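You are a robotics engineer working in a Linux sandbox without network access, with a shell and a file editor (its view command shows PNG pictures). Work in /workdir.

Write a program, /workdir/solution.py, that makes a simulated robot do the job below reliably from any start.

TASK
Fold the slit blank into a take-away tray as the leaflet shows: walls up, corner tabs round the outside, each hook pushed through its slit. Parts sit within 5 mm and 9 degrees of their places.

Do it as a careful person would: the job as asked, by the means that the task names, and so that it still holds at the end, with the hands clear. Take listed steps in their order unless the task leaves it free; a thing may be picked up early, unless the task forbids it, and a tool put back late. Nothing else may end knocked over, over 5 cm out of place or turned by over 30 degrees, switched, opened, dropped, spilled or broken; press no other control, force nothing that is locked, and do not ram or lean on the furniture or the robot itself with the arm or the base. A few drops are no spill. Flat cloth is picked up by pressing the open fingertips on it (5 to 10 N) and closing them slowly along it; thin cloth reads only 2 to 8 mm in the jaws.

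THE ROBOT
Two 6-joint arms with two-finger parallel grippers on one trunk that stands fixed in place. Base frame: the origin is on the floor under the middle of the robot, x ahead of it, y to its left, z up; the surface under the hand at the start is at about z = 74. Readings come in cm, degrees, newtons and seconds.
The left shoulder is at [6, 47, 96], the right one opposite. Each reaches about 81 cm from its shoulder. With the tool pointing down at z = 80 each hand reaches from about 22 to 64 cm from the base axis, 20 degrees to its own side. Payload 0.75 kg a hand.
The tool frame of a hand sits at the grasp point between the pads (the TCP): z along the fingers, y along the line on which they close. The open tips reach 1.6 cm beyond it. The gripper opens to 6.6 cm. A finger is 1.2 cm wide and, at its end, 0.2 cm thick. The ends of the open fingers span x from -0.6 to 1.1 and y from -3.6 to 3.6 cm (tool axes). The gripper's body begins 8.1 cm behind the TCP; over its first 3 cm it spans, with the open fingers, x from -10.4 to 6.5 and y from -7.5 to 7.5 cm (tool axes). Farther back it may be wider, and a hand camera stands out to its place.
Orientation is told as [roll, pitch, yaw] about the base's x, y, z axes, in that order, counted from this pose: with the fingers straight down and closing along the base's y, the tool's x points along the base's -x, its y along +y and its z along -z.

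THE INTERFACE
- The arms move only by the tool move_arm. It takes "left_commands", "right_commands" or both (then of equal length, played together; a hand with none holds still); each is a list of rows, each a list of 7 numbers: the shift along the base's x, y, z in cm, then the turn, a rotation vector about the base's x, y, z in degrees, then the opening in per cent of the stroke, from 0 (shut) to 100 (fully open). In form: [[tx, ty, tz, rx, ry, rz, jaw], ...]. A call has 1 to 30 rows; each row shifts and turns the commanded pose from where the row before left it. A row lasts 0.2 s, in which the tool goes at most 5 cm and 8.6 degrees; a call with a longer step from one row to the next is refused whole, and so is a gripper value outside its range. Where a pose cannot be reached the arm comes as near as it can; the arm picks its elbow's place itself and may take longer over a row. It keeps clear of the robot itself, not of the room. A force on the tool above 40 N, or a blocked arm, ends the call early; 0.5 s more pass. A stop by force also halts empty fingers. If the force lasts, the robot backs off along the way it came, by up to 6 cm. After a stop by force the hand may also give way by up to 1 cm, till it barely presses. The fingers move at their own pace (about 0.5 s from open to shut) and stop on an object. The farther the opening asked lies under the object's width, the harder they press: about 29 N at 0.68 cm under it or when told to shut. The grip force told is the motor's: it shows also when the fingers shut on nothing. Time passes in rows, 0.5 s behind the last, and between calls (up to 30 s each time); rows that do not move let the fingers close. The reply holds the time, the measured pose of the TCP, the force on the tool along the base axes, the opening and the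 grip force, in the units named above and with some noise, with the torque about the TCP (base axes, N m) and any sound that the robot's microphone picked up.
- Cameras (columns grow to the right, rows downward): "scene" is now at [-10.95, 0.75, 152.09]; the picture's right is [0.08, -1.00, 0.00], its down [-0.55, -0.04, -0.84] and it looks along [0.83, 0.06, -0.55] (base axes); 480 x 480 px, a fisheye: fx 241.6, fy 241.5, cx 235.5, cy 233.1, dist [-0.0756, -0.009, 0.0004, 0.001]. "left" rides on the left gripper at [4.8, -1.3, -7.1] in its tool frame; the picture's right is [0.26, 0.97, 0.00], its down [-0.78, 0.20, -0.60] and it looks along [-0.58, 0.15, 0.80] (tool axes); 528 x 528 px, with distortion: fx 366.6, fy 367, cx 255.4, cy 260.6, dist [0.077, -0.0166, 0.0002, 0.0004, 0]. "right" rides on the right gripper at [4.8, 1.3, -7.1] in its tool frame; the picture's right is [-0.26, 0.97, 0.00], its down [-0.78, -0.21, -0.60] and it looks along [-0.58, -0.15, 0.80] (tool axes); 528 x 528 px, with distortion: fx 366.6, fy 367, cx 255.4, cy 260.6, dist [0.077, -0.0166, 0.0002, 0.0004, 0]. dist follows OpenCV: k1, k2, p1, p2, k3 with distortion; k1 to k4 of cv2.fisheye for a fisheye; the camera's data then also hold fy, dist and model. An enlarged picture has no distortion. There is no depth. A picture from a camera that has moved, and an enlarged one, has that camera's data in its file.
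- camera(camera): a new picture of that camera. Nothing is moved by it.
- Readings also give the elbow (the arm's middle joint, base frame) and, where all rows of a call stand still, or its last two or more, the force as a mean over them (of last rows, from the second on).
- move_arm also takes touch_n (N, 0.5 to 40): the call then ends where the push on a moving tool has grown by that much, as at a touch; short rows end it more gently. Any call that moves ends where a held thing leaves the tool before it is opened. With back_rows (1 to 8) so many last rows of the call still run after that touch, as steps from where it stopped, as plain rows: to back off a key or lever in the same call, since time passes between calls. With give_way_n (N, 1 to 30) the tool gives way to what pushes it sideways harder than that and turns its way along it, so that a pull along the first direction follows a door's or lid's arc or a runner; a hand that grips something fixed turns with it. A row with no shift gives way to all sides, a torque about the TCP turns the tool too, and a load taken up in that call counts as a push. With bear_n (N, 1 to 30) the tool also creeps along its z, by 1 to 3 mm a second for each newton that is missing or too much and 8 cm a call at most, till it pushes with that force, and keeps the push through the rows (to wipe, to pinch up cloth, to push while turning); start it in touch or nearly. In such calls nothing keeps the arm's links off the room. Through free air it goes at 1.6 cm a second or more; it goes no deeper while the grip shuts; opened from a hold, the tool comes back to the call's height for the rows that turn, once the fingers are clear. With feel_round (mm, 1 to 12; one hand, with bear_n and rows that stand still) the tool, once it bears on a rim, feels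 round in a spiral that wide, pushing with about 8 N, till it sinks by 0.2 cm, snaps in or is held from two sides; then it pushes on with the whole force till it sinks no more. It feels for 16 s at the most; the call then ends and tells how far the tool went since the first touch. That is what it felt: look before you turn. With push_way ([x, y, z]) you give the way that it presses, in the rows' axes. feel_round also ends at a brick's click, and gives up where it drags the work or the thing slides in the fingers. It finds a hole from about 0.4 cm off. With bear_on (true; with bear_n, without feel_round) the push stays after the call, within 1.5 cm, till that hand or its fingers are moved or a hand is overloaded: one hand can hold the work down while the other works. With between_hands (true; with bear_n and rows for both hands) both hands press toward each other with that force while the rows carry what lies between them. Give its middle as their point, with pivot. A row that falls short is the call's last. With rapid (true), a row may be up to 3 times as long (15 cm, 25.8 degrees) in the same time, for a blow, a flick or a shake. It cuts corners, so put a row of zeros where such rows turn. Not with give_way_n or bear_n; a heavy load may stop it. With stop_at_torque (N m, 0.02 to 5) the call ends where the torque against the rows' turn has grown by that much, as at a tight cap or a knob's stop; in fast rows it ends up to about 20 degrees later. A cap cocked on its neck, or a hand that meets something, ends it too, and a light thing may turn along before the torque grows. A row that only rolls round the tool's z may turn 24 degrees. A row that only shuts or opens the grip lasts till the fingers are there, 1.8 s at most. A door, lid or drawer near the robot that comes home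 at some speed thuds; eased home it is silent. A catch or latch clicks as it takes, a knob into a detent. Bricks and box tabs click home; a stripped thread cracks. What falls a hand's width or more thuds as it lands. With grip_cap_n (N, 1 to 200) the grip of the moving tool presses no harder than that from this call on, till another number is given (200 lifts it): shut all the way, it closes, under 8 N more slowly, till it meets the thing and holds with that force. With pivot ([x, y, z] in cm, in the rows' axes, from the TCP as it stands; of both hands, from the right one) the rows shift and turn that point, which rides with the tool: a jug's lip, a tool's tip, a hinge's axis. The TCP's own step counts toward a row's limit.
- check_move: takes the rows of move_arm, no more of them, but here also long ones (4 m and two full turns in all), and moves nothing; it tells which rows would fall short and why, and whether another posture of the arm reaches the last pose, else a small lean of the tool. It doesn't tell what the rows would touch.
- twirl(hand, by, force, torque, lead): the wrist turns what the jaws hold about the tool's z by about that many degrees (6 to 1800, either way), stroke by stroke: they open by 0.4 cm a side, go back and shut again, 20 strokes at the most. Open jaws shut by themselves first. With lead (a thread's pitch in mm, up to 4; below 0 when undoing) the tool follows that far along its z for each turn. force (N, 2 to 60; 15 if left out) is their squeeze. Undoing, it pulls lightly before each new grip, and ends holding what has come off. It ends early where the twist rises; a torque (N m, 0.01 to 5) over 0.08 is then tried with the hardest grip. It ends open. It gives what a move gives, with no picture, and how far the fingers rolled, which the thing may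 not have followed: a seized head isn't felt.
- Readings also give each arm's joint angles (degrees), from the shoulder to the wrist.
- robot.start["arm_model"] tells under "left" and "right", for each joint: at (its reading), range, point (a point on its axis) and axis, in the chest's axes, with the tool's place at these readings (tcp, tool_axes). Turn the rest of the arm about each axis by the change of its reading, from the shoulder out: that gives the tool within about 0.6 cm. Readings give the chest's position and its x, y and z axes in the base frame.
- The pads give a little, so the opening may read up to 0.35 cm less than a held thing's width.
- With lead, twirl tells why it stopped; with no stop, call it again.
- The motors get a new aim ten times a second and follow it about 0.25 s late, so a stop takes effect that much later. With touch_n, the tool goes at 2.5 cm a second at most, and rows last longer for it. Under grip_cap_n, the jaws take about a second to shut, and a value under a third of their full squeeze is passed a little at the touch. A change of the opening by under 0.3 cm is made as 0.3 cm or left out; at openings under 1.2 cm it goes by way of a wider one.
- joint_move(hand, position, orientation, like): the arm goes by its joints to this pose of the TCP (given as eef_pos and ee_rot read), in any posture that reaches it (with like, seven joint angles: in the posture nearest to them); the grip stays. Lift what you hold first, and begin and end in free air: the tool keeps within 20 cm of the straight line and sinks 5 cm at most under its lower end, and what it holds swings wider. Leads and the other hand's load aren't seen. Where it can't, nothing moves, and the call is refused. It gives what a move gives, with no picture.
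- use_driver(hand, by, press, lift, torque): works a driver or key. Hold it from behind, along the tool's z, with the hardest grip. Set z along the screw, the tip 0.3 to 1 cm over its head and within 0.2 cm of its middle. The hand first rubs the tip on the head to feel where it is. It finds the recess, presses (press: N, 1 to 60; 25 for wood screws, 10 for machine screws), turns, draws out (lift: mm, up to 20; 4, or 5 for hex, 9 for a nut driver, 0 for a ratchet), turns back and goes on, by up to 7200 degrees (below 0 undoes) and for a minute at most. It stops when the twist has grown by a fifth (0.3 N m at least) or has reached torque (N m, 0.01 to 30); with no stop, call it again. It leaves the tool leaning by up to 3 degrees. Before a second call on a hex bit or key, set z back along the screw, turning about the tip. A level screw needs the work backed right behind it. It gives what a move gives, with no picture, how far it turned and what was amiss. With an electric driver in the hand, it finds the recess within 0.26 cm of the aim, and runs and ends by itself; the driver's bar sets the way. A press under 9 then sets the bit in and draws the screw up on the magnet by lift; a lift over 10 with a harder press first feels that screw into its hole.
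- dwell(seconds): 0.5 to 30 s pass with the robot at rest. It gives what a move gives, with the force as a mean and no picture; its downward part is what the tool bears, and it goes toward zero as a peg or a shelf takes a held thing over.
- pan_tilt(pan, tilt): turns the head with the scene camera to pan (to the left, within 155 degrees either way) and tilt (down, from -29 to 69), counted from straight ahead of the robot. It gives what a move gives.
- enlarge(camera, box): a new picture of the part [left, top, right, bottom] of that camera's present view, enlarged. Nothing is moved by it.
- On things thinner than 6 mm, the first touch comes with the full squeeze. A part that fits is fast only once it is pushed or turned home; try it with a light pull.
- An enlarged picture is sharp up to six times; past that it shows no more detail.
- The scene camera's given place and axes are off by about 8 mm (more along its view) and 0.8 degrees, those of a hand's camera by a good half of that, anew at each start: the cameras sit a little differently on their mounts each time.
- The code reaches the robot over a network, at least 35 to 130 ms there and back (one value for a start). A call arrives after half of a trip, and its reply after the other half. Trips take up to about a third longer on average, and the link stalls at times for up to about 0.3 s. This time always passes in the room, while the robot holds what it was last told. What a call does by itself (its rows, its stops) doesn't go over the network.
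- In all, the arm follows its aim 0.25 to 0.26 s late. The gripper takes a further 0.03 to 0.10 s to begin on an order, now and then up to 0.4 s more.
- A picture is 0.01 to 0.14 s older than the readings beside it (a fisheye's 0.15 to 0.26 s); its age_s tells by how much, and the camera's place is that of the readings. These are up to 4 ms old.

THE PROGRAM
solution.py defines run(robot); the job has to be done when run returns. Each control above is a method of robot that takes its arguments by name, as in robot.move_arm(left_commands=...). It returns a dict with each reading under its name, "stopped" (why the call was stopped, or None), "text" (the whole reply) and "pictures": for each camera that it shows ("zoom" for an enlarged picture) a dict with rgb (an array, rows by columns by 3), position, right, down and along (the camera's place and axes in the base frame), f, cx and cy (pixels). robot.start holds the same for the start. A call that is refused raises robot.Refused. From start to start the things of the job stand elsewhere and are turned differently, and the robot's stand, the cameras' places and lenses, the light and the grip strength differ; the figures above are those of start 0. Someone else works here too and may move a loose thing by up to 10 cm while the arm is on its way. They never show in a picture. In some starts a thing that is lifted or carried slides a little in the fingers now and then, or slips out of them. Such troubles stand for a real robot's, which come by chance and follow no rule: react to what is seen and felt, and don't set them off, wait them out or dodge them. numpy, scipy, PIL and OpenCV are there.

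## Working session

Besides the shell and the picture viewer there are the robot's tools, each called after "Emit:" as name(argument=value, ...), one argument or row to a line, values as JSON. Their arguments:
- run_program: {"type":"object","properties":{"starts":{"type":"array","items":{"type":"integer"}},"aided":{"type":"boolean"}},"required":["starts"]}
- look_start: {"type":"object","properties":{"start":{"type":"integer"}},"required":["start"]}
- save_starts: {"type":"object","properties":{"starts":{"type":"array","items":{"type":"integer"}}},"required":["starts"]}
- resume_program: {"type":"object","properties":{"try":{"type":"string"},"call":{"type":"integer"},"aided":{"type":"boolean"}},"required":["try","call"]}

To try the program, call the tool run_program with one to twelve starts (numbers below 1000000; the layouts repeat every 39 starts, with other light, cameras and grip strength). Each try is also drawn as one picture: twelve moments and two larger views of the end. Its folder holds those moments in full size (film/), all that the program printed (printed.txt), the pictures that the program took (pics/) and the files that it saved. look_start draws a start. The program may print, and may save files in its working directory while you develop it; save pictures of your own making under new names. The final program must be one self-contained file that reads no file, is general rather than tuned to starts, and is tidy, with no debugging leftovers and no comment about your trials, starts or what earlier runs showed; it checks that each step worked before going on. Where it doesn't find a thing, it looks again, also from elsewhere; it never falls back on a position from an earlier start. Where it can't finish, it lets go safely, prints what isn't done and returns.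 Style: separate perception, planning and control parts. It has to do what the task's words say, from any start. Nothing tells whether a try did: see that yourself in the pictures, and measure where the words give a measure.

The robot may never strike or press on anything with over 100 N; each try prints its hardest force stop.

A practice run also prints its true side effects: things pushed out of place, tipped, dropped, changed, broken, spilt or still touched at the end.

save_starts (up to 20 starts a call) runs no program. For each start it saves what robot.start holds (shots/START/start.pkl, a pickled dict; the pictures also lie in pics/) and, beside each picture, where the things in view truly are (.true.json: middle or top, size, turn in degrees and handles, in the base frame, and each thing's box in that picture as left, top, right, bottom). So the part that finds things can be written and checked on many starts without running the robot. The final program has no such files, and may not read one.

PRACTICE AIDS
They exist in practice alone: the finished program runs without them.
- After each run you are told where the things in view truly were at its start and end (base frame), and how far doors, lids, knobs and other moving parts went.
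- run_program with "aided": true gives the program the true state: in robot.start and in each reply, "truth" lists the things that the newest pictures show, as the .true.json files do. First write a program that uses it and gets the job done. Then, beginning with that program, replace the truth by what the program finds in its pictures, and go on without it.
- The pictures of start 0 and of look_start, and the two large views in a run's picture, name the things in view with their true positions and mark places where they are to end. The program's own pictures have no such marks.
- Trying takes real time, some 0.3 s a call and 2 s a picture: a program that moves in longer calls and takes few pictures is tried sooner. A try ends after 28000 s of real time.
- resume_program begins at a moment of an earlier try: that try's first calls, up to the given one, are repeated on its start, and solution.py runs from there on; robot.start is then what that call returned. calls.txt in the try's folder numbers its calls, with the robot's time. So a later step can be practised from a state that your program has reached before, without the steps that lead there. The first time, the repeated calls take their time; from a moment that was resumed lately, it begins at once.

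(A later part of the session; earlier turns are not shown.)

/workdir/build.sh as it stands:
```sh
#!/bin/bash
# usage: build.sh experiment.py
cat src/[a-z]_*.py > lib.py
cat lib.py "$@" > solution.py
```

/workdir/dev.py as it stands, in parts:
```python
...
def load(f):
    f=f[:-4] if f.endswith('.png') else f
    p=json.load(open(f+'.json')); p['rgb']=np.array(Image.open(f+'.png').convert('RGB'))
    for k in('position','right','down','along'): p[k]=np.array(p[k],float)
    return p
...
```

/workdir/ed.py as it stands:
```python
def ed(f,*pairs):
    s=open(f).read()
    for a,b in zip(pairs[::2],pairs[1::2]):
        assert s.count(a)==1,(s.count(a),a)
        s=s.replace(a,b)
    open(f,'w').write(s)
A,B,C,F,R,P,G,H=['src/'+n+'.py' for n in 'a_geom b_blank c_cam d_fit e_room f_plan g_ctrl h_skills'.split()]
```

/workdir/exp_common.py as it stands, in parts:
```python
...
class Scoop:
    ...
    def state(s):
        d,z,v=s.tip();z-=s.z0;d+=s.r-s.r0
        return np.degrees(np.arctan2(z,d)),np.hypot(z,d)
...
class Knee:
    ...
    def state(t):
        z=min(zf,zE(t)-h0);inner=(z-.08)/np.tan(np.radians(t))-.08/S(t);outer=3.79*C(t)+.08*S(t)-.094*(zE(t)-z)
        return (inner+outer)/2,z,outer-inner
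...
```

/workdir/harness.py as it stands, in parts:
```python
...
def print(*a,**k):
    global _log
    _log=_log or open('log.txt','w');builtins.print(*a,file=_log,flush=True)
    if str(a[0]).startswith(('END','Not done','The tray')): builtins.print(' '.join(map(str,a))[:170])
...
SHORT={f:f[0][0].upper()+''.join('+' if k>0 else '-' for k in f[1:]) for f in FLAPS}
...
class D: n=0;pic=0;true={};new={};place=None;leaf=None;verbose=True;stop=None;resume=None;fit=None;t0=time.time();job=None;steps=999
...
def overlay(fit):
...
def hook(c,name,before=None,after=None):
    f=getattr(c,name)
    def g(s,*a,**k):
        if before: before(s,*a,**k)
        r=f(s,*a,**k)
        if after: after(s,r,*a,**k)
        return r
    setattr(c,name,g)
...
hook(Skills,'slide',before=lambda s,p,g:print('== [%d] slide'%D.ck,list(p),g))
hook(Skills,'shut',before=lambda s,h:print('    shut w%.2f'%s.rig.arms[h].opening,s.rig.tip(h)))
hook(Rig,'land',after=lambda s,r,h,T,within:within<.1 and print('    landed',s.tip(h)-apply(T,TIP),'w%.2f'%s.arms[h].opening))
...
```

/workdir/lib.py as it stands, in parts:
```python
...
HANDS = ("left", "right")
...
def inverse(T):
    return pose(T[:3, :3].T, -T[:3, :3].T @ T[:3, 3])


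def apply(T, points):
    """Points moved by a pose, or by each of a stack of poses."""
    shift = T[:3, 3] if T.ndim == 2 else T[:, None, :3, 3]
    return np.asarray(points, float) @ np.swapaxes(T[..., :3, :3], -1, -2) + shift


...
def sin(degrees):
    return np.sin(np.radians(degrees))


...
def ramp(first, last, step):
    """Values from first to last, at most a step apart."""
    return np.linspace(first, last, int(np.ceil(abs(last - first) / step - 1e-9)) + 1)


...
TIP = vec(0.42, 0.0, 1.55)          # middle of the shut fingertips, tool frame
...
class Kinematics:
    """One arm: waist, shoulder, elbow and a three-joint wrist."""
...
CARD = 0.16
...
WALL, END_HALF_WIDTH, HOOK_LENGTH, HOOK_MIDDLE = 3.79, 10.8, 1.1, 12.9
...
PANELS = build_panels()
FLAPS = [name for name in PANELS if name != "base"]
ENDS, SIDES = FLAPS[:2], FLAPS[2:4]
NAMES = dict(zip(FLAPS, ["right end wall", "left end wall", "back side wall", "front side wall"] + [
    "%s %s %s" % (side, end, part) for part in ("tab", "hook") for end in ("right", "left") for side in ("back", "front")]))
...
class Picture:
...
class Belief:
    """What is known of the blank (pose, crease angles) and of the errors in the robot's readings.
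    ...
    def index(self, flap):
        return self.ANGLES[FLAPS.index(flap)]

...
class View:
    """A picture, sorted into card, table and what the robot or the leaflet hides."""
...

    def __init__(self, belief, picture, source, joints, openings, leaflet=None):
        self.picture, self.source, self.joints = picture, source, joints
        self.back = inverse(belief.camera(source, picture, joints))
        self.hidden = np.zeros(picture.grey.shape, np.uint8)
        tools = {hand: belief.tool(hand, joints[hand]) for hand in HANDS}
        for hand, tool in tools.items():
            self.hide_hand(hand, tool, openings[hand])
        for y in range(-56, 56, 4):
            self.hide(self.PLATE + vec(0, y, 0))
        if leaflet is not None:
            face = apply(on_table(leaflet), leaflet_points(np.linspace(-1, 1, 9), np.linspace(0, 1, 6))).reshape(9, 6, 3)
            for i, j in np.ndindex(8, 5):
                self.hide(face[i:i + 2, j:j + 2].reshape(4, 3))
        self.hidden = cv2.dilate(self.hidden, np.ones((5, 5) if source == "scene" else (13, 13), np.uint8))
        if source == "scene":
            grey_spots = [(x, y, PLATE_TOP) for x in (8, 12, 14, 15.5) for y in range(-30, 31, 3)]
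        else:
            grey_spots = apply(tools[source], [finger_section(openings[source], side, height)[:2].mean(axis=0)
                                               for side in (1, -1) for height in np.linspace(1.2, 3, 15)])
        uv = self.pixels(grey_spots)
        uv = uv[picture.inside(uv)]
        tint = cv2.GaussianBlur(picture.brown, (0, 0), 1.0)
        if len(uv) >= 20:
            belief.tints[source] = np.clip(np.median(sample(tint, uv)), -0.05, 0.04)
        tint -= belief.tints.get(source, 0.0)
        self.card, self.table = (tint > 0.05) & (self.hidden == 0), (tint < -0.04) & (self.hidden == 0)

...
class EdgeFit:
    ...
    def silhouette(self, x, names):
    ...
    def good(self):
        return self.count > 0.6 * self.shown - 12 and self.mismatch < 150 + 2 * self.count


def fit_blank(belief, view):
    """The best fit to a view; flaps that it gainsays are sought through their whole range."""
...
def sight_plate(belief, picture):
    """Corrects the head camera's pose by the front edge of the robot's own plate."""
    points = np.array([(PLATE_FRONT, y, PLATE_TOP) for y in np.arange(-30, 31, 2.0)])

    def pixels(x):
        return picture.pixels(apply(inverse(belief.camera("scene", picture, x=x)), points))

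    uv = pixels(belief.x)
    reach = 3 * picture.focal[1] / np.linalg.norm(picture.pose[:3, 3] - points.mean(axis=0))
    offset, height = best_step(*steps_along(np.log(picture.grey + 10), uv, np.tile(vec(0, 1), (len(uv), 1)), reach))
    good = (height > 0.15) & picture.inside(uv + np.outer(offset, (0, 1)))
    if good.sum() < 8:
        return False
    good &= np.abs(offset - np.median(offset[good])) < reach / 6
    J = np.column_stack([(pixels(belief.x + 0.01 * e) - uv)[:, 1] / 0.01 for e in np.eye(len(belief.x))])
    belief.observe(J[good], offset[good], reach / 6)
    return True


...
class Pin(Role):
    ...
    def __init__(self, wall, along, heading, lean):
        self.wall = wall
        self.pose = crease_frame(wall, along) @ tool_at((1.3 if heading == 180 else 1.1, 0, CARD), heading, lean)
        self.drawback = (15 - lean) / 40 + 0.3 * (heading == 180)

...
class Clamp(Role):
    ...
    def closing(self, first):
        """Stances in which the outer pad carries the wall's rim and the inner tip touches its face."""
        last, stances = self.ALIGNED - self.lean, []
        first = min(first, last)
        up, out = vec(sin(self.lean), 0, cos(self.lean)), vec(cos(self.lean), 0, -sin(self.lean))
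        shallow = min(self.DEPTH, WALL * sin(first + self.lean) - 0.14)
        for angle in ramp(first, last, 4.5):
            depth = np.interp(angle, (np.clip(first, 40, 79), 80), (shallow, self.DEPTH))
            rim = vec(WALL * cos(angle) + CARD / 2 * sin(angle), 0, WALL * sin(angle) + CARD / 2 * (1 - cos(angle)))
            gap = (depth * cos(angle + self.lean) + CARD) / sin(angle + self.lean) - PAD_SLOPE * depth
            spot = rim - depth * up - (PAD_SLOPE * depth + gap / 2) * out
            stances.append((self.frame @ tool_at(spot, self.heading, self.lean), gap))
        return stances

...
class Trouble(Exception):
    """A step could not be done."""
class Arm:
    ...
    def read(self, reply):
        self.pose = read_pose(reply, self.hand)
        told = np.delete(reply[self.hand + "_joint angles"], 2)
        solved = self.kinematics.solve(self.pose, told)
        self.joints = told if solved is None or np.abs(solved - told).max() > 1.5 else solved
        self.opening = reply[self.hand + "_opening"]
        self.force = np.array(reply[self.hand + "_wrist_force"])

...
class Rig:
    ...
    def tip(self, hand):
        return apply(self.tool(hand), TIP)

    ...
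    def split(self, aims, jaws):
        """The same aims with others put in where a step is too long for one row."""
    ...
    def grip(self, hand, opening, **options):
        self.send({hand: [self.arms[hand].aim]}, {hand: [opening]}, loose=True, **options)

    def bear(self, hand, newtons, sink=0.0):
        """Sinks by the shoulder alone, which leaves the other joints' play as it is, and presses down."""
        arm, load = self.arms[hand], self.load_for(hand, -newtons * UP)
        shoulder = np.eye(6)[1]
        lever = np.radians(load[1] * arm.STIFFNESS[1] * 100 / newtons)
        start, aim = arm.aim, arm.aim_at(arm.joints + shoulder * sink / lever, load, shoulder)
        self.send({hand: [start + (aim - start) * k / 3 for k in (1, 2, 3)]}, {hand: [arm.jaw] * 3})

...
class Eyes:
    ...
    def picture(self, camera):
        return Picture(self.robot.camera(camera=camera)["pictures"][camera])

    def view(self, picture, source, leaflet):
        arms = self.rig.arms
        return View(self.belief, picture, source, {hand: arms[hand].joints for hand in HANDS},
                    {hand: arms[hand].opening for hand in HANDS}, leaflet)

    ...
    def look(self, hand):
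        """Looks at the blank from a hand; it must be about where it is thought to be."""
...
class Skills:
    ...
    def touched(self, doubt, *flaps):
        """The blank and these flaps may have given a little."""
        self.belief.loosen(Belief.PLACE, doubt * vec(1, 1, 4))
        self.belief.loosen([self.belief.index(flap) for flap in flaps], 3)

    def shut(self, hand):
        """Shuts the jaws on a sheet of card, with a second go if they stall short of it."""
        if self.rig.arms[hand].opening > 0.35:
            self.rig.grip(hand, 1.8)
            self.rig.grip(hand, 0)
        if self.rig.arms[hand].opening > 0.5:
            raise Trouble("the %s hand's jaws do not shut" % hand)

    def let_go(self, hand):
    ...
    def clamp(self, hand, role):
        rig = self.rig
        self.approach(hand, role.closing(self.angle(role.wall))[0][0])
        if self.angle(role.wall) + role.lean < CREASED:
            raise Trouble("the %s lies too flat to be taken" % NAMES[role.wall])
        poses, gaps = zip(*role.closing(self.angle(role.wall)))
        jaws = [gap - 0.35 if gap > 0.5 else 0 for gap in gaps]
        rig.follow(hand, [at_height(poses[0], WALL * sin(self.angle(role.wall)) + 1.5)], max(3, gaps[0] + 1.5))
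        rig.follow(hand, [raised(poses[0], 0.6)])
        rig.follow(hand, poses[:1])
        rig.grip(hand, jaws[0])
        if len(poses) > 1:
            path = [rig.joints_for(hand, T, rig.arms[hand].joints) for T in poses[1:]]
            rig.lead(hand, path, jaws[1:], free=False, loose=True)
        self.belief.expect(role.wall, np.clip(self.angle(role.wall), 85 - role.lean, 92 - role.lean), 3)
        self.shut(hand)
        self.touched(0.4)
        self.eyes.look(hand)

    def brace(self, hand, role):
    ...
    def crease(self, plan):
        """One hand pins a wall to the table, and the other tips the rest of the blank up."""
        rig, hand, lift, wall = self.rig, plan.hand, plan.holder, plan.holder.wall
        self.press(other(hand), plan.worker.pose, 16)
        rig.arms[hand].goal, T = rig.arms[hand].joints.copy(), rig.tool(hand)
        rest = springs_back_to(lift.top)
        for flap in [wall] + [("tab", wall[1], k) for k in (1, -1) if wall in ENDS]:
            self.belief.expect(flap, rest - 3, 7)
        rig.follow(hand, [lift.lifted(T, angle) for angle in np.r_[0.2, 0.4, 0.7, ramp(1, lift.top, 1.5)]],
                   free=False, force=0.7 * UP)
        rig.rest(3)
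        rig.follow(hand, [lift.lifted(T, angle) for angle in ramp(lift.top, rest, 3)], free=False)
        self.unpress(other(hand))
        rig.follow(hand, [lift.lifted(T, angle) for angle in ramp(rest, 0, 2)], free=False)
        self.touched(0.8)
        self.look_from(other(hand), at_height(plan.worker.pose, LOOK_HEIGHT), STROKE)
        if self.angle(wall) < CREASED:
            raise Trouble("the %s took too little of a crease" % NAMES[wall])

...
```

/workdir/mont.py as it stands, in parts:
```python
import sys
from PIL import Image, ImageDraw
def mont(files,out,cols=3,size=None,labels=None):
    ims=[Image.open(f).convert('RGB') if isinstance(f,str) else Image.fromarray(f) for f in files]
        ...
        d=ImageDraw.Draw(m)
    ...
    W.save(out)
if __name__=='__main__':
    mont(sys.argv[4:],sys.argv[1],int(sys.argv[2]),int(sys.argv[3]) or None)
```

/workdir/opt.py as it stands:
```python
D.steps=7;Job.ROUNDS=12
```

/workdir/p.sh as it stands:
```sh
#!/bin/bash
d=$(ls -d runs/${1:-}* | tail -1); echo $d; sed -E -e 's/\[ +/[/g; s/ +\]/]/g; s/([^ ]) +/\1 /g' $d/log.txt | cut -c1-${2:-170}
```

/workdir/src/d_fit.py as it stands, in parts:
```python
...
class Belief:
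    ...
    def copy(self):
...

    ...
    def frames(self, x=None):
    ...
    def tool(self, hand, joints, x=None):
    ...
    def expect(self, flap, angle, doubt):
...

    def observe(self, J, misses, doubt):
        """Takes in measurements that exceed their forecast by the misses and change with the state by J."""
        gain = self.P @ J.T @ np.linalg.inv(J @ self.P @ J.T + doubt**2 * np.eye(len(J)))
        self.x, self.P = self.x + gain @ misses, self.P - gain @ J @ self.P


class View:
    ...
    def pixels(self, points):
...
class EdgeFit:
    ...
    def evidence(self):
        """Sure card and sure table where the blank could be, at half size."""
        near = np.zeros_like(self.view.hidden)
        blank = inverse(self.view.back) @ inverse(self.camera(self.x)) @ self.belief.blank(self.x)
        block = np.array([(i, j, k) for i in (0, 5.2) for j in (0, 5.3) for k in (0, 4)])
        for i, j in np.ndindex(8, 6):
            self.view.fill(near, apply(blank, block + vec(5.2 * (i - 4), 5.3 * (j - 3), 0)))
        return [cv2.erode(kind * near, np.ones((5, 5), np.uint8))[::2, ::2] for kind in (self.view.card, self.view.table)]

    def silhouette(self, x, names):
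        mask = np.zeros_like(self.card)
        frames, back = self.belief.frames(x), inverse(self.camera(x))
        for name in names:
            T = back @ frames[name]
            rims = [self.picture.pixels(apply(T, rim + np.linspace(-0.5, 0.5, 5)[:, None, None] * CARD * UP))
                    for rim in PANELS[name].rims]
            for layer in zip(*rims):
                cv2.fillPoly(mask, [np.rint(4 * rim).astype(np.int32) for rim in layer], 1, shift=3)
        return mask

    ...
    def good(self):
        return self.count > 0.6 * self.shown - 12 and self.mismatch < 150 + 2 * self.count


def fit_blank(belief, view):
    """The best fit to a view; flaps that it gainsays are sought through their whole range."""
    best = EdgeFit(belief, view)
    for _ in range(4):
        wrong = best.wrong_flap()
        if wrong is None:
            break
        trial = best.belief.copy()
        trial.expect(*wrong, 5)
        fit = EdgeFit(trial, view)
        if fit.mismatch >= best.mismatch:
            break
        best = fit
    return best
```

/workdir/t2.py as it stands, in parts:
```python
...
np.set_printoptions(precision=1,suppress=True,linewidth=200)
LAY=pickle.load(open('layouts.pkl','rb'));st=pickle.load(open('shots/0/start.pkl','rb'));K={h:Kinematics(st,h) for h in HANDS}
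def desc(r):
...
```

```bash
cd /workdir && cat > refit.py <<'E'
"""refit.py RUN v [v...]: refit saved looks offline; m0.png shows overlays with classes"""
import sys,os,pickle,glob,builtins
os.environ['OMP_NUM_THREADS']='1'
exec(open('lib.py').read());_plain=fit_blank;exec(open('harness.py').read());print=builtins.print;fit_blank=_plain
from dev import load
from mont import mont
st=pickle.load(open('shots/0/start.pkl','rb'));K={h:Kinematics(st,h) for h in HANDS}
def case(f):
    d=pickle.load(open(f,'rb'));B=Belief(K);B.x,B.P,B.mounts,B.tints=d['x'],d['P'],d['mounts'],d['tints']
    p=Picture(load(glob.glob(os.path.dirname(f)+'/pics/%03d_*.png'%d['call'])[0]))
    return d,B,View(B,p,d['source'],d['joints'],d['openings'],d['leaflet'])
def classes(f):
    im=overlay(f);m=f.silhouette(f.x,PANELS);up=lambda a:cv2.resize(a,im.shape[:2],interpolation=0)>0
    im[up(m&f.table)]=(0,0,255);im[up(f.card&~m&1)]=(255,160,0);return im
if __name__=='__main__':
    ims=[];lab=[]
    for a in sys.argv[1:]:
        if '_' in a: run=sorted(glob.glob('runs/%s'%a.replace('_','_start')))[0];continue
        d,B,v=case('%s/f%03d.pkl'%(run,int(a)));f=fit_blank(B,v);sd=np.sqrt(np.diag(f.P))
        print(a,f.good(),f.count,f.shown,f.mismatch,'tint %.3f'%B.tints[d['source']],' '.join('%s=%.0f>%.0f~%.0f/%.0f'%(SHORT[k],B.x[i],f.x[i],sd[i],d['true'].get(k,np.nan)) for k in FLAPS for i in [B.index(k)] if abs(f.x[i]-B.x[i])>1 or abs(f.x[i]-d['new'].get(k,f.x[i]))>3))
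        ims.append(classes(f));lab.append(a)
    mont(ims,'m0.png',min(len(ims),4 if len(ims)>3 else 3),400 if len(ims)>3 else 500,lab)
E
python3 refit.py 060_18 13 18 21 25 14 24 16 17; ls runs/060_start18 | grep -v "^[fv][0-9]"; ls runs/060_start18/film
```

```text
calls.txt
ck118.pkl
ck136.pkl
ck174.pkl
ck207.pkl
ck217.pkl
ck226.pkl
ck235.pkl
ck42.pkl
ck6.pkl
ck84.pkl
film
film.png
log.txt
pics
printed.txt
solution.py
00_0s.png
01_17s.png
02_43s.png
03_66s.png
04_87s.png
05_118s.png
06_146s.png
07_182s.png
08_217s.png
09_264s.png
10_319s.png
11_355s.pngTraceback (most recent call last):
  File "/workdir/refit.py", line 19, in <module>
    d,B,v=case('%s/f%03d.pkl'%(run,int(a)));f=fit_blank(B,v);sd=np.sqrt(np.diag(f.P))
          ~~~~^^^^^^^^^^^^^^^^^^^^^^^^^^^^^
  File "/workdir/refit.py", line 10, in case
    p=Picture(load(glob.glob(os.path.dirname(f)+'/pics/%03d_*.png'%d['call'])[0]))
                   ~~~~~~~~~~~~~~~~~~~~~~~~~~~~~~~~~~~~~~~~~~~~~~~~~~~~~~~~~~^^^
IndexError: list index out of range
```

View /workdir/m0.png

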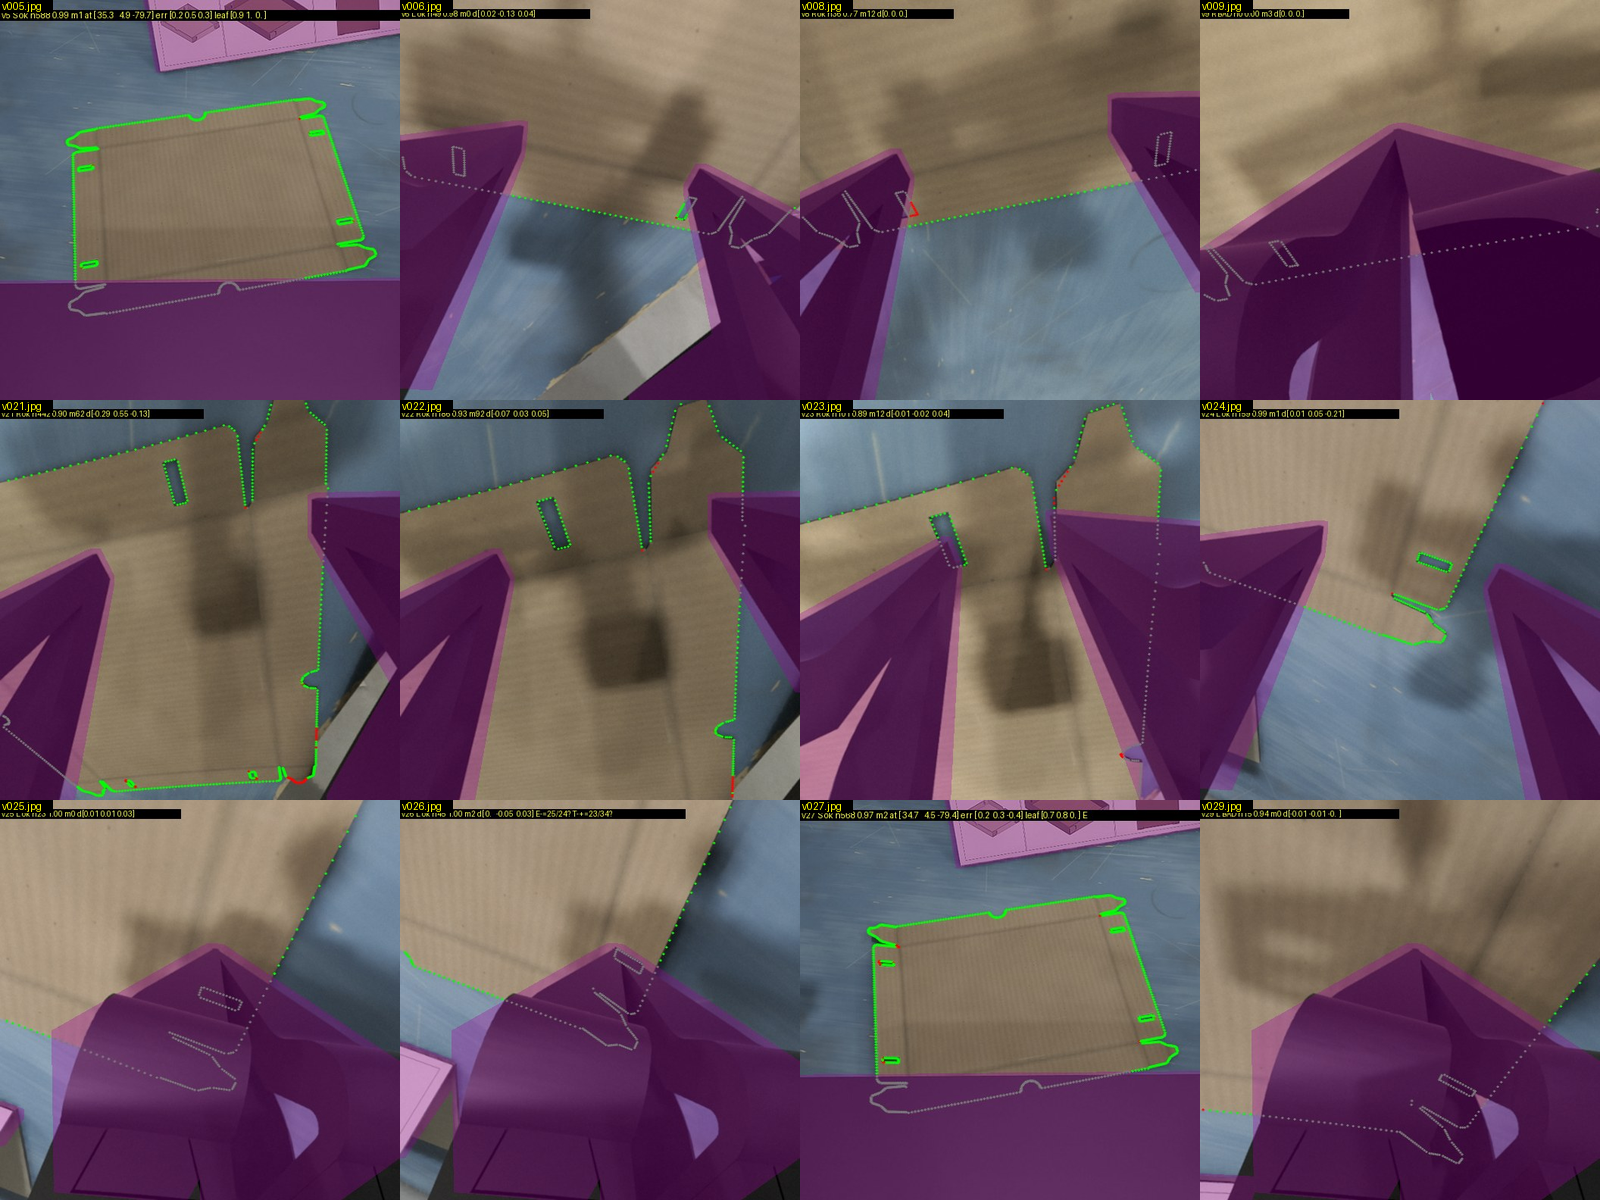

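```bash
cd /workdir && ls runs/060_start18/pics/*.png | xargs -n1 basename | tr '\n' ' '; grep -n "camera\|enlarge" runs/060_start18/calls.txt | cut -d: -f2 | cut -d' ' -f1 | tr '\n' ' '; python3 -c "
import pickle;print([pickle.load(open('runs/060_start18/f%03d.pkl'%i,'rb'))['call'] for i in range(12)])"; du -sh runs; df -h . | tail -1
```

```text
000_left.png 000_right.png 000_scene.png 002_left.png 004_right.png 011_scene.png 012_zoom.png 016_left.png 028_right.png 054_scene.png 055_zoom.png 059_right.png 062_right.png 066_right.png 076_left.png 096_left.png 105_scene.png 106_zoom.png 110_left.png 120_right.png 144_scene.png 145_zoom.png 148_left.png 164_scene.png 165_zoom.png 168_left.png 176_left.png 179_right.png 197_right.png 206_scene.png 207_zoom.png 211_left.png 219_left.png 223_right.png 233_right.png 242_scene.png 243_zoom.png 247_right.png 252_scene.png 253_zoom.png 256_right.png 261_scene.png 262_zoom.png 265_right.png 270_scene.png 271_zoom.png 2 4 9 10 13 23 44 45 48 51 54 62 78 86 87 90 99 120 121 124 138 139 142 149 152 168 176 177 181 188 192 201 209 210 214 219 220 223 228 229 232 237 238 [10, 13, 23, 45, 48, 51, 54, 62, 78, 87, 90, 99]
403M	runs
/dev/vda        252G  2.0G   80G   3% /
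```

```bash
cd /workdir && python3 - <<'E'
from ed import *
ed('refit.py',"    p=Picture(load(glob.glob(os.path.dirname(f)+'/pics/%03d_*.png'%d['call'])[0]))\n","    p=Picture(load(picfile(os.path.dirname(f),d['call'])))\n",
"def case(f):","""def picfile(run,call):
    calls=[int(l.split()[0]) for l in open(run+'/calls.txt') if 'camera' in l or 'enlarge' in l]
    pics=sorted(glob.glob(run+'/pics/*.png'),key=lambda f:int(os.path.basename(f).split('_')[0]))
    return pics[calls.index(call)-len(calls)]
def case(f):""")
E
python3 refit.py 060_18 13 18 21 25 14 24 16 17
```

```text
13 True 133 153 108 tint 0.040 
18 False 153 163 503 tint -0.013 E+=28>30~1/30 E-=85>85~3/88 T++=28>28~7/31 T+-=28>44~1/45
21 True 9 16 83 tint 0.040 E-=85>84~3/80
25 False 131 137 904 tint -0.020 
14 True 568 610 1 tint 0.011 E-=50>37~1/37
24 True 488 578 4 tint 0.011 
16 True 10 10 6 tint 0.040 E-=85>85~3/81
17 True 164 166 406 tint -0.005 E-=85>85~3/81
```

View /workdir/m0.png

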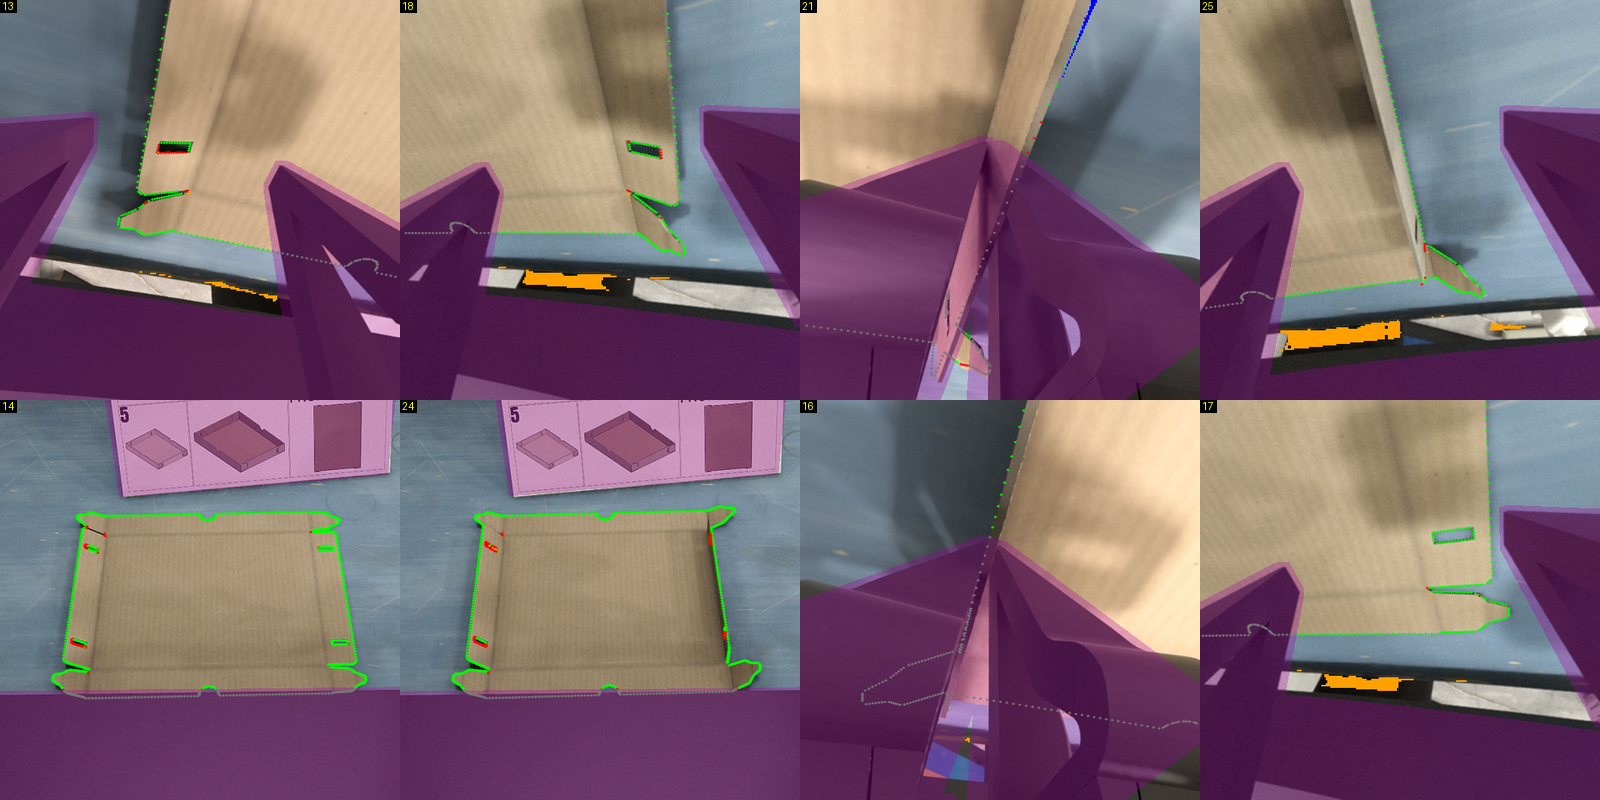

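```bash
cd /workdir && python3 - <<'E'
from ed import *
ed(F,'''    def observe(self, J, misses, doubt):
        """Takes in measurements that exceed their forecast by the misses and change with the state by J."""
        gain = self.P @ J.T @ np.linalg.inv(J @ self.P @ J.T + doubt**2 * np.eye(len(J)))
        self.x, self.P = self.x + gain @ misses, self.P - gain @ J @ self.P
''','''    def observe(self, forecast, measured, doubt):
        """Takes in measurements, given how they follow from the state."""
        expected = forecast(self.x)
        J = np.column_stack([(forecast(self.x + step) - expected) / 0.01 for step in 0.01 * np.eye(len(self.x))])
        gain = self.P @ J.T @ np.linalg.inv(J @ self.P @ J.T + doubt**2 * np.eye(len(J)))
        self.x, self.P = self.x + gain @ (measured - expected), self.P - gain @ J @ self.P

    def feel(self, hand, joints, flap):
        """Takes in that a flap lies between the shut fingertips."""
        line = TIP + np.outer((-2, 2), (1, 0, 0))
        self.observe(lambda x: apply(inverse(self.frames(x)[flap]) @ self.tool(hand, joints, x), line)[:, 2], CARD / 2, 0.08)
''',
'''        return [cv2.erode(kind * near, np.ones((5, 5), np.uint8))[::2, ::2] for kind in (self.view.card, self.view.table)]
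''','''        lit = self.picture.grey > 0.3 * np.percentile(self.picture.grey[::4, ::4], 80)
        card, table = (cv2.erode(kind * near, np.ones((5, 5), np.uint8))[::2, ::2].copy()
                       for kind in (self.view.card & lit, self.view.table))
        patches = cv2.connectedComponents(card)[1]
        return card * np.isin(patches, patches[self.silhouette(self.x, PANELS) > 0]), table
''',
'"""Sure card and sure table where the blank could be, at half size."""','"""Sure card that hangs together with the blank, and sure table where the blank could be, at half size."""',
"        mask = np.zeros_like(self.card)\n","        mask = np.zeros(self.view.hidden[::2, ::2].shape, np.uint8)\n",
"        return self.count > 0.6 * self.shown - 12 and self.mismatch < 150 + 2 * self.count",
"        return (self.count > max(80, 0.85 * self.shown)\n                or self.count > 0.6 * self.shown - 12 and self.mismatch < 150 + 2 * self.count)",
"        if fit.mismatch >= best.mismatch:","        if fit.mismatch >= best.mismatch or fit.shown - fit.count > best.shown - best.count + 10:")
ed(R,'''    J = np.column_stack([(pixels(belief.x + 0.01 * e) - uv)[:, 1] / 0.01 for e in np.eye(len(belief.x))])
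    belief.observe(J[good], offset[good], reach / 6)
    return True
''','''    belief.observe(lambda x: pixels(x)[good, 1], uv[good, 1] + offset[good], reach / 6)
''',"        return False\n    good &=","        return\n    good &=")
ed(P,"""        shallow = min(self.DEPTH, WALL * sin(first + self.lean) - 0.14)
        for angle in ramp(first, last, 4.5):
            depth = np.interp(angle, (np.clip(first, 40, 79), 80), (shallow, self.DEPTH))
""","""        for angle in ramp(first, last, 4.5):
            depth = min(self.DEPTH, WALL * sin(first + self.lean) - 0.14 + (angle - first) / 180)
""","self.drawback = (15 - lean) / 40 + 0.3 * (heading == 180)","self.drawback = (15 - lean) / 40 + 0.3 * (heading == 180) + abs(along) / (12 if wall in ENDS else 80)")
ed(H,'''        """Shuts the jaws on a sheet of card, with a second go if they stall short of it."""
        if self.rig.arms[hand].opening > 0.35:
            self.rig.grip(hand, 1.8)
            self.rig.grip(hand, 0)
        if self.rig.arms[hand].opening > 0.5:
            raise Trouble("the %s hand's jaws do not shut" % hand)
''','''        if not 0.04 < self.rig.arms[hand].opening < 0.45:
            raise Trouble("the %s hand has not got the %s by its faces" % (hand, NAMES[flap]))
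''',"def shut(self, hand):","def check_grip(self, hand, flap):",
"""        self.belief.expect(role.wall, np.clip(self.angle(role.wall), 85 - role.lean, 92 - role.lean), 3)
        self.shut(hand)
        self.touched(0.4)
        self.eyes.look(hand)
""","""        self.belief.expect(role.wall, np.clip(self.angle(role.wall), 83 - role.lean, 92 - role.lean), 3)
        self.check_grip(hand, role.wall)
        rig.bear(hand, 2, sink=0.2)
        self.touched(0.4)
        self.belief.feel(hand, rig.arms[hand].joints, role.wall)
""","        rig.grip(hand, 0)\n        self.shut(hand)\n","        rig.grip(hand, 0)\n        self.check_grip(hand, role.flap)\n",
"for angle in ramp(rest, 0, 2)], free=False)","for angle in ramp(rest, 0, 2)], free=False, loose=True)")
ed('harness.py',"hook(Skills,'shut',before=lambda s,h:print('    shut w%.2f'%s.rig.arms[h].opening,s.rig.tip(h)))","hook(Skills,'check_grip',before=lambda s,h,f:print('    shut w%.2f'%s.rig.arms[h].opening,s.rig.tip(h),D.reply[h+'_gripper_force']))")
E
echo "D.resume=('060_start2',394);Job.ROUNDS=10" > opt.py; ./build.sh harness.py opt.py; python3 refit.py 060_18 13 18 25
```

```text
13 True 133 153 6 tint 0.040 
18 True 153 163 8 tint -0.013 E+=28>30~1/30 E-=85>85~3/88 T++=28>28~7/31 T+-=28>44~1/45
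25 True 131 137 1 tint -0.020 
```

Emit:
resume_program(
  try="060_start2",
  call=394,
  aided=true,
)

```text
start 2: the program ran to its end; ended at 1323 s after 491 calls; force stops 0; side effects: none; picture: runs/061_start2/film.png
truly, at the start (base frame, cm): slit tray blank middle [35.3, 4.4, 74.1], turned -80.0 degrees; slit tray blank right end wall middle [38.3, -12.2, 74.1], turned to 0.0 degrees (shut 90.0, open 0.0); slit tray blank front right corner tab middle [25.5, -14.4, 74.1], turned to 0.0 degrees (shut 90.0, open 0.0); slit tray blank left end wall middle [32.4, 21.1, 74.1], turned to 0.0 degrees (shut 90.0, open 0.0); slit tray blank front side wall middle [22.8, 2.2, 74.1], turned to 0.0 degrees (shut 90.0, open 0.0); slit tray blank back left corner tab middle [45.1, 23.3, 74.1], turned to 0.0 degrees (shut 90.0, open 0.0); slit tray blank back right corner tab middle [51.0, -9.9, 74.1], turned to 0.0 degrees (shut 90.0, open 0.0); slit tray blank back left hook middle [44.7, 25.4, 74.1], turned to 0.0 degrees (shut 90.0, open 0.0); slit tray blank back right hook middle [51.4, -12.0, 74.1], turned to 0.0 degrees (shut 90.0, open 0.0); slit tray blank back side wall middle [47.9, 6.7, 74.1], turned to 0.0 degrees (shut 90.0, open 0.0); tray leaflet middle [72.1, -5.3, 87.3], turned -78.0 degrees
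truly, at the end (base frame, cm): slit tray blank middle [33.9, 2.0, 74.1], turned -90.0 degrees; slit tray blank left end wall middle [34.0, 17.1, 76.0], turned to 89.7 degrees (shut 90.0, open 0.0); slit tray blank front left corner tab middle [24.6, 17.4, 76.1], turned to 89.9 degrees (shut 90.0, open 0.0); slit tray blank front left hook middle [26.2, 16.8, 76.1], turned to 93.8 degrees (shut 90.0, open 0.0); slit tray blank back left hook middle [41.7, 16.7, 76.1], turned to 93.9 degrees (shut 90.0, open 0.0); slit tray blank back left corner tab middle [43.3, 17.2, 76.1], turned to 90.2 degrees (shut 90.0, open 0.0); slit tray blank right end wall middle [33.8, -13.1, 76.0], turned to 89.5 degrees (shut 90.0, open 0.0); slit tray blank front right corner tab middle [24.4, -13.3, 76.1], turned to 89.7 degrees (shut 90.0, open 0.0); slit tray blank front right hook middle [26.1, -12.8, 76.1], turned to 92.5 degrees (shut 90.0, open 0.0); slit tray blank back right hook middle [41.5, -12.8, 76.1], turned to 90.3 degrees (shut 90.0, open 0.0); slit tray blank back right corner tab middle [43.2, -13.4, 76.1], turned to 90.3 degrees (shut 90.0, open 0.0); slit tray blank front side wall middle [23.0, 2.0, 76.0], turned to 90.4 degrees (shut 90.0, open 0.0); slit tray blank back side wall middle [44.7, 1.9, 76.0], turned to 90.9 degrees (shut 90.0, open 0.0)
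truly, parts that move: slit tray blank right end wall turns from 90 (shut) to 0 (open) degrees: 0 at the start, 0 to 172 on the way, 89.5 at the end; slit tray blank front right corner tab turns from 90 (shut) to 0 (open) degrees: 0 at the start, 0 to 90.5 on the way, 89.7 at the end; slit tray blank left end wall turns from 90 (shut) to 0 (open) degrees: 0 at the start, 0 to 170.2 on the way, 89.7 at the end; slit tray blank front side wall turns from 90 (shut) to 0 (open) degrees: 0 at the start, 0 to 90.9 on the way, 90.4 at the end; slit tray blank back left corner tab turns from 90 (shut) to 0 (open) degrees: 0 at the start, 0 to 90.6 on the way, 90.2 at the end; slit tray blank back right corner tab turns from 90 (shut) to 0 (open) degrees: 0 at the start, 0 to 90.4 on the way, 90.3 at the end; slit tray blank back left hook turns from 90 (shut) to 0 (open) degrees: 0 at the start, 0 to 172 on the way, 93.9 at the end; slit tray blank back right hook turns from 90 (shut) to 0 (open) degrees: 0 at the start, 0 to 172 on the way, 90.3 at the end
The tray is folded and all four hooks hold.
END calls 885 pics 63 2560s E+=90 E-=90 S+=91 S-=90 T++=90 T+-=90 T-+=90 T--=90 H++=90 H+-=92 H-+=94 H--=94
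```

```bash
cd /workdir; ./p.sh 061 | sed 's/ err \[[^]]*\] leaf \[[^]]*\]//'
```

```text
runs/061_start2
    v0 S 578/596 m0 at [40.3 -2.3 -59.4] E+=90/90 E-=90/90 S+=51/50 S-=49/51 T++=29/29 T+-=30/30 T-+=46/46 T--=31/31
== [394] bend the front right hook m1.2 left Brace(S-,-4,-90,0) Twist-1 (1017s)
    v1 L 192/195 m12 d[-0.23 -0.06 0.01] 
    shut w0.13 [-3.91 -11.07 1.3] 26.0
    v2 R 74/77 m3 d[-0.2 -0.07 0.01] 
    v3 R 60/62 m0 d[0.05 0.02 0.02] 
    v4 R 58/58 m0 d[0.02 0.07 0.07] 
    shut w0.11 [18.9 -8.74 1.98] 25.8
    v5 R 125/140 m2 d[0.04 0.21 -0.26] T+-=29/30 H+-=58/52
  + square the front right hook m2.6 Curl-1
    v6 R 44/45 m0 d[0.14 -0.04 -0.01] H+-=56/52
    v7 R 55/56 m4 d[-0.06 0.08 0.21] H+-=54/52
    v8 R 55/55 m0 d[-0.03 0.49 0.04] T+-=31/30 H+-=93/93
    v9 S 582/613 m2 at [41.1 -1.9 -60.] E+=90/90 E-=90/90 S+=51/50 S-=50/53 T++=29/29 T+-=31/30 T-+=46/46 T--=31/31 H+-=93/93
== [453] slide ['left', 'right'] [41. -4. -96.]
    v10 L 122/152 m21 d[0.16 0.02 0.01] 
    v11 R 96/110 m2 d[-0.27 0.1 0.18] 
    v12 S 576/674 m0 at [40.8 -4.3 -92.1] E+=90/90 E-=90/90 S+=51/50 S-=50/53 T++=29/29 T+-=31/30 T-+=46/46 T--=31/31 H+-=92/93
== [487] push in the front right hook m2.7 left Brace(S-,-8,90,0) Tuck+1 (1283s)
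    v13 L 99/101 m17 d[-0.16 -0.03 -0.] 
    shut w0.14 [-7.96 -10.97 1.31] 18.6
    v14 R 74/94 m15 d[0.54 -0.42 -0.13] 
    v15 R 70/89 m1 d[-0.01 -0.03 0.04] 
   SOUND 513 heard: click
    v16 R 59/60 m1 d[0.21 -0.04 -0.01] T+-=89/90
    v17 S 492/574 m0 at [41. -4.2 -92.6] E+=89/90 E-=90/90 S+=51/50 S-=90/91 T++=29/29 T+-=89/90 T-+=46/46 T--=31/31 H+-=92/93
== [527] bend the front left hook m3.6 right Brace(S-,8,90,0) Twist-1 (1399s)
    v18 R 161/163 m0 d[-0.53 0.16 -0.33] 
    shut w0.11 [8.01 -11.16 1.1] 26.3
    v19 L 85/93 m36 d[0.4 -0.21 0.12] 
    v20 L 80/84 m35 d[-0.01 0.07 0.06] 
    v21 L 75/83 m19 d[-0.01 -0.01 0.09] 
    shut w0.11 [-18.79 -8.76 1.97] 25.8
    v22 L 160/181 m4 d[0.13 0.56 -0.27] T--=31/31 H--=51/48
  + square the front left hook m5.6 Curl-1
    v23 L 59/59 m13 d[-0.01 -0.02 0.11] H--=51/48
    v24 L 67/68 m13 d[-0. 0.08 0.11] 
    v25 L 75/80 m49 d[0.02 0.22 -0.07] T--=32/32
    v26 S 491/574 m0 at [40.9 -3.6 -92.3] E+=90/90 E-=89/90 S+=51/50 S-=90/91 T++=29/29 T+-=90/90 T-+=46/46 T--=32/32 H+-=92/93 H--
== [592] push in the front left hook m3.1 right Brace(S-,8,-90,0) Tuck+1 (1611s)
    v27 R 74/86 m1 d[0.88 -0.08 0.01] 
    shut w0.11 [8. -10.99 1.26] 26.1
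    v28 L 78/83 m1 d[-0.07 -0.63 0.03] 
    v29 L 78/80 m2 d[0.06 0. -0.05] 
   SOUND 617 heard: click
    v30 L 63/64 m5 d[-0.19 -0.08 0.01] T--=89/90
    v31 S 457/531 m0 at [41.2 -3.7 -92.7] E+=90/90 E-=89/90 S+=51/50 S-=88/91 T++=29/29 T+-=90/90 T-+=46/46 T--=89/90 H+-=93/93 H--=93
== [631] bend the back left hook m1.0 right Brace(S+,-8,90,-3) Twist+1 (1724s)
    v32 R 128/128 m6 d[-0.05 -0.05 -0.06] 
   CUT 641 stopped in row 1 (right hand): the held thing left the tool; the commanded pose is now the
    shut w0.31 [8.17 11.05 1.05] 5.1
    v33 L 101/108 m0 d[-0.06 -0.26 -0.03] 
    v34 L 99/111 m0 d[-0.01 0.06 0.02] 
    v35 L 82/93 m0 d[-0.03 0.01 -0.01] 
    shut w0.11 [-18.41 7.82 1.95] 25.3
    v36 L 79/81 m13 d[-0.15 -0.09 -0.16] E-=89/93 T-+=41/40 H-+=51/51
  + square the back left hook m1.9 Curl+1
    v37 L 147/160 m0 d[0.09 0.03 -0.08] E-=89/93
    v38 L 16/16 m0 d[0.05 -0.02 0.14] E-=89/93
    v39 L 95/114 m0 d[-0.07 -0.3 0.] E-=89/93 T-+=44/45 H-+=95/94
    v40 S 458/528 m0 at [40.3 -3.8 -94.7] E+=90/90 E-=90/93 S+=53/52 S-=88/91 T++=29/29 T+-=90/90 T-+=44/45 T--=89/90 H+-=93/93 H-+=9
== [697] slide ['left', 'right'] [35. -4. -90.]
    v41 L 161/191 m11 d[0.15 0.19 0.14] 
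    v42 R 80/88 m32 d[-0.42 -0.03 0.37] 
    v43 S 480/531 m0 at [35. -4.1 -90.] E+=89/90 E-=90/93 S+=53/52 S-=88/91 T++=29/29 T+-=90/90 T-+=44/45 T--=89/90 H+-=93/93 H-+=95/94
== [732] push in the back left hook m4.0 right Brace(S+,-8,90,0) Tuck+1 (2050s)
    v44 R 128/129 m6 d[0.3 0.15 -0.35] 
   CUT 744 stopped in row 6 (right hand): the held thing left the tool; the commanded pose is now the
    shut w0.32 [8.14 11.06 1.05] 5.3
    v45 L 82/86 m10 d[-0.42 -0.26 0.07] 
    v46 L 67/90 m39 d[0.03 -0.02 0.06] 
   SOUND 759 heard: click
    v47 L 37/50 m25 d[-0.24 -0.1 -0.02] E-=88/90 T-+=90/90
    v48 S 436/484 m0 at [34.4 -4.5 -92.] E+=89/90 E-=88/90 S+=93/91 S-=89/91 T++=29/29 T+-=90/90 T-+=90/90 T--=89/90 H+-=93/92 H-+=94/
== [772] slide ['left', 'right'] [34. 2. -90.]
    v49 L 149/183 m7 d[0.26 0.21 -0.2] 
    v50 R 77/86 m19 d[-0.28 -0.12 0.33] 
    v51 S 435/485 m0 at [34. 2. -90.2] E+=89/90 E-=88/90 S+=92/91 S-=89/91 T++=29/29 T+-=90/90 T-+=90/90 T--=89/90 H+-=93/92 H-+=94/9
== [807] bend the back right hook m4.2 left Brace(S+,8,-90,0) Twist+1 (2254s)
    v52 L 56/62 m0 d[-0.24 0.02 0.07] 
    shut w0.11 [-8.02 11.07 1.2] 25.9
    v53 R 122/128 m0 d[-0.16 0.44 -0.07] S+=90/91
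    v54 R 124/129 m0 d[-0.02 -0.01 0.02] 
    v55 R 84/85 m0 d[0.01 -0. 0.03] 
    shut w0.11 [19.1 8.82 1.99] 26.3
    v56 R 66/70 m5 d[0.06 -0.1 -0.04] T++=28/28 H++=51/50
  + square the back right hook m1.1 Curl-1
    v57 R 48/50 m2 d[0.16 0.09 -0.16] 
    v58 R 54/54 m10 d[-0.1 -0.23 0.16] 
    v59 R 68/73 m21 d[0.11 -0.03 -0.02] T++=29/30 H++=92/90
  + push in the back right hook m5.1 Tuck+1
    v60 R 80/89 m0 d[-0.2 0.07 0.15] 
    v61 R 72/78 m30 d[0.01 -0.02 -0.02] 
   SOUND 872 heard: click
    v62 R 32/42 m89 d[0.19 -0.08 -0.03] E+=86/90 T++=90/90
The tray is folded and all four hooks hold.
{'dwell': 172, 'cameras': 6, 'enlarges': 11, 'move_arm': 1297, 'cameral': 18, 'camerar': 20} cpu 23
END calls 885 pics 63 2560s E+=90 E-=90 S+=91 S-=90 T++=90 T+-=90 T-+=90 T--=90 H++=90 H+-=92 H-+=94 H--=94
```

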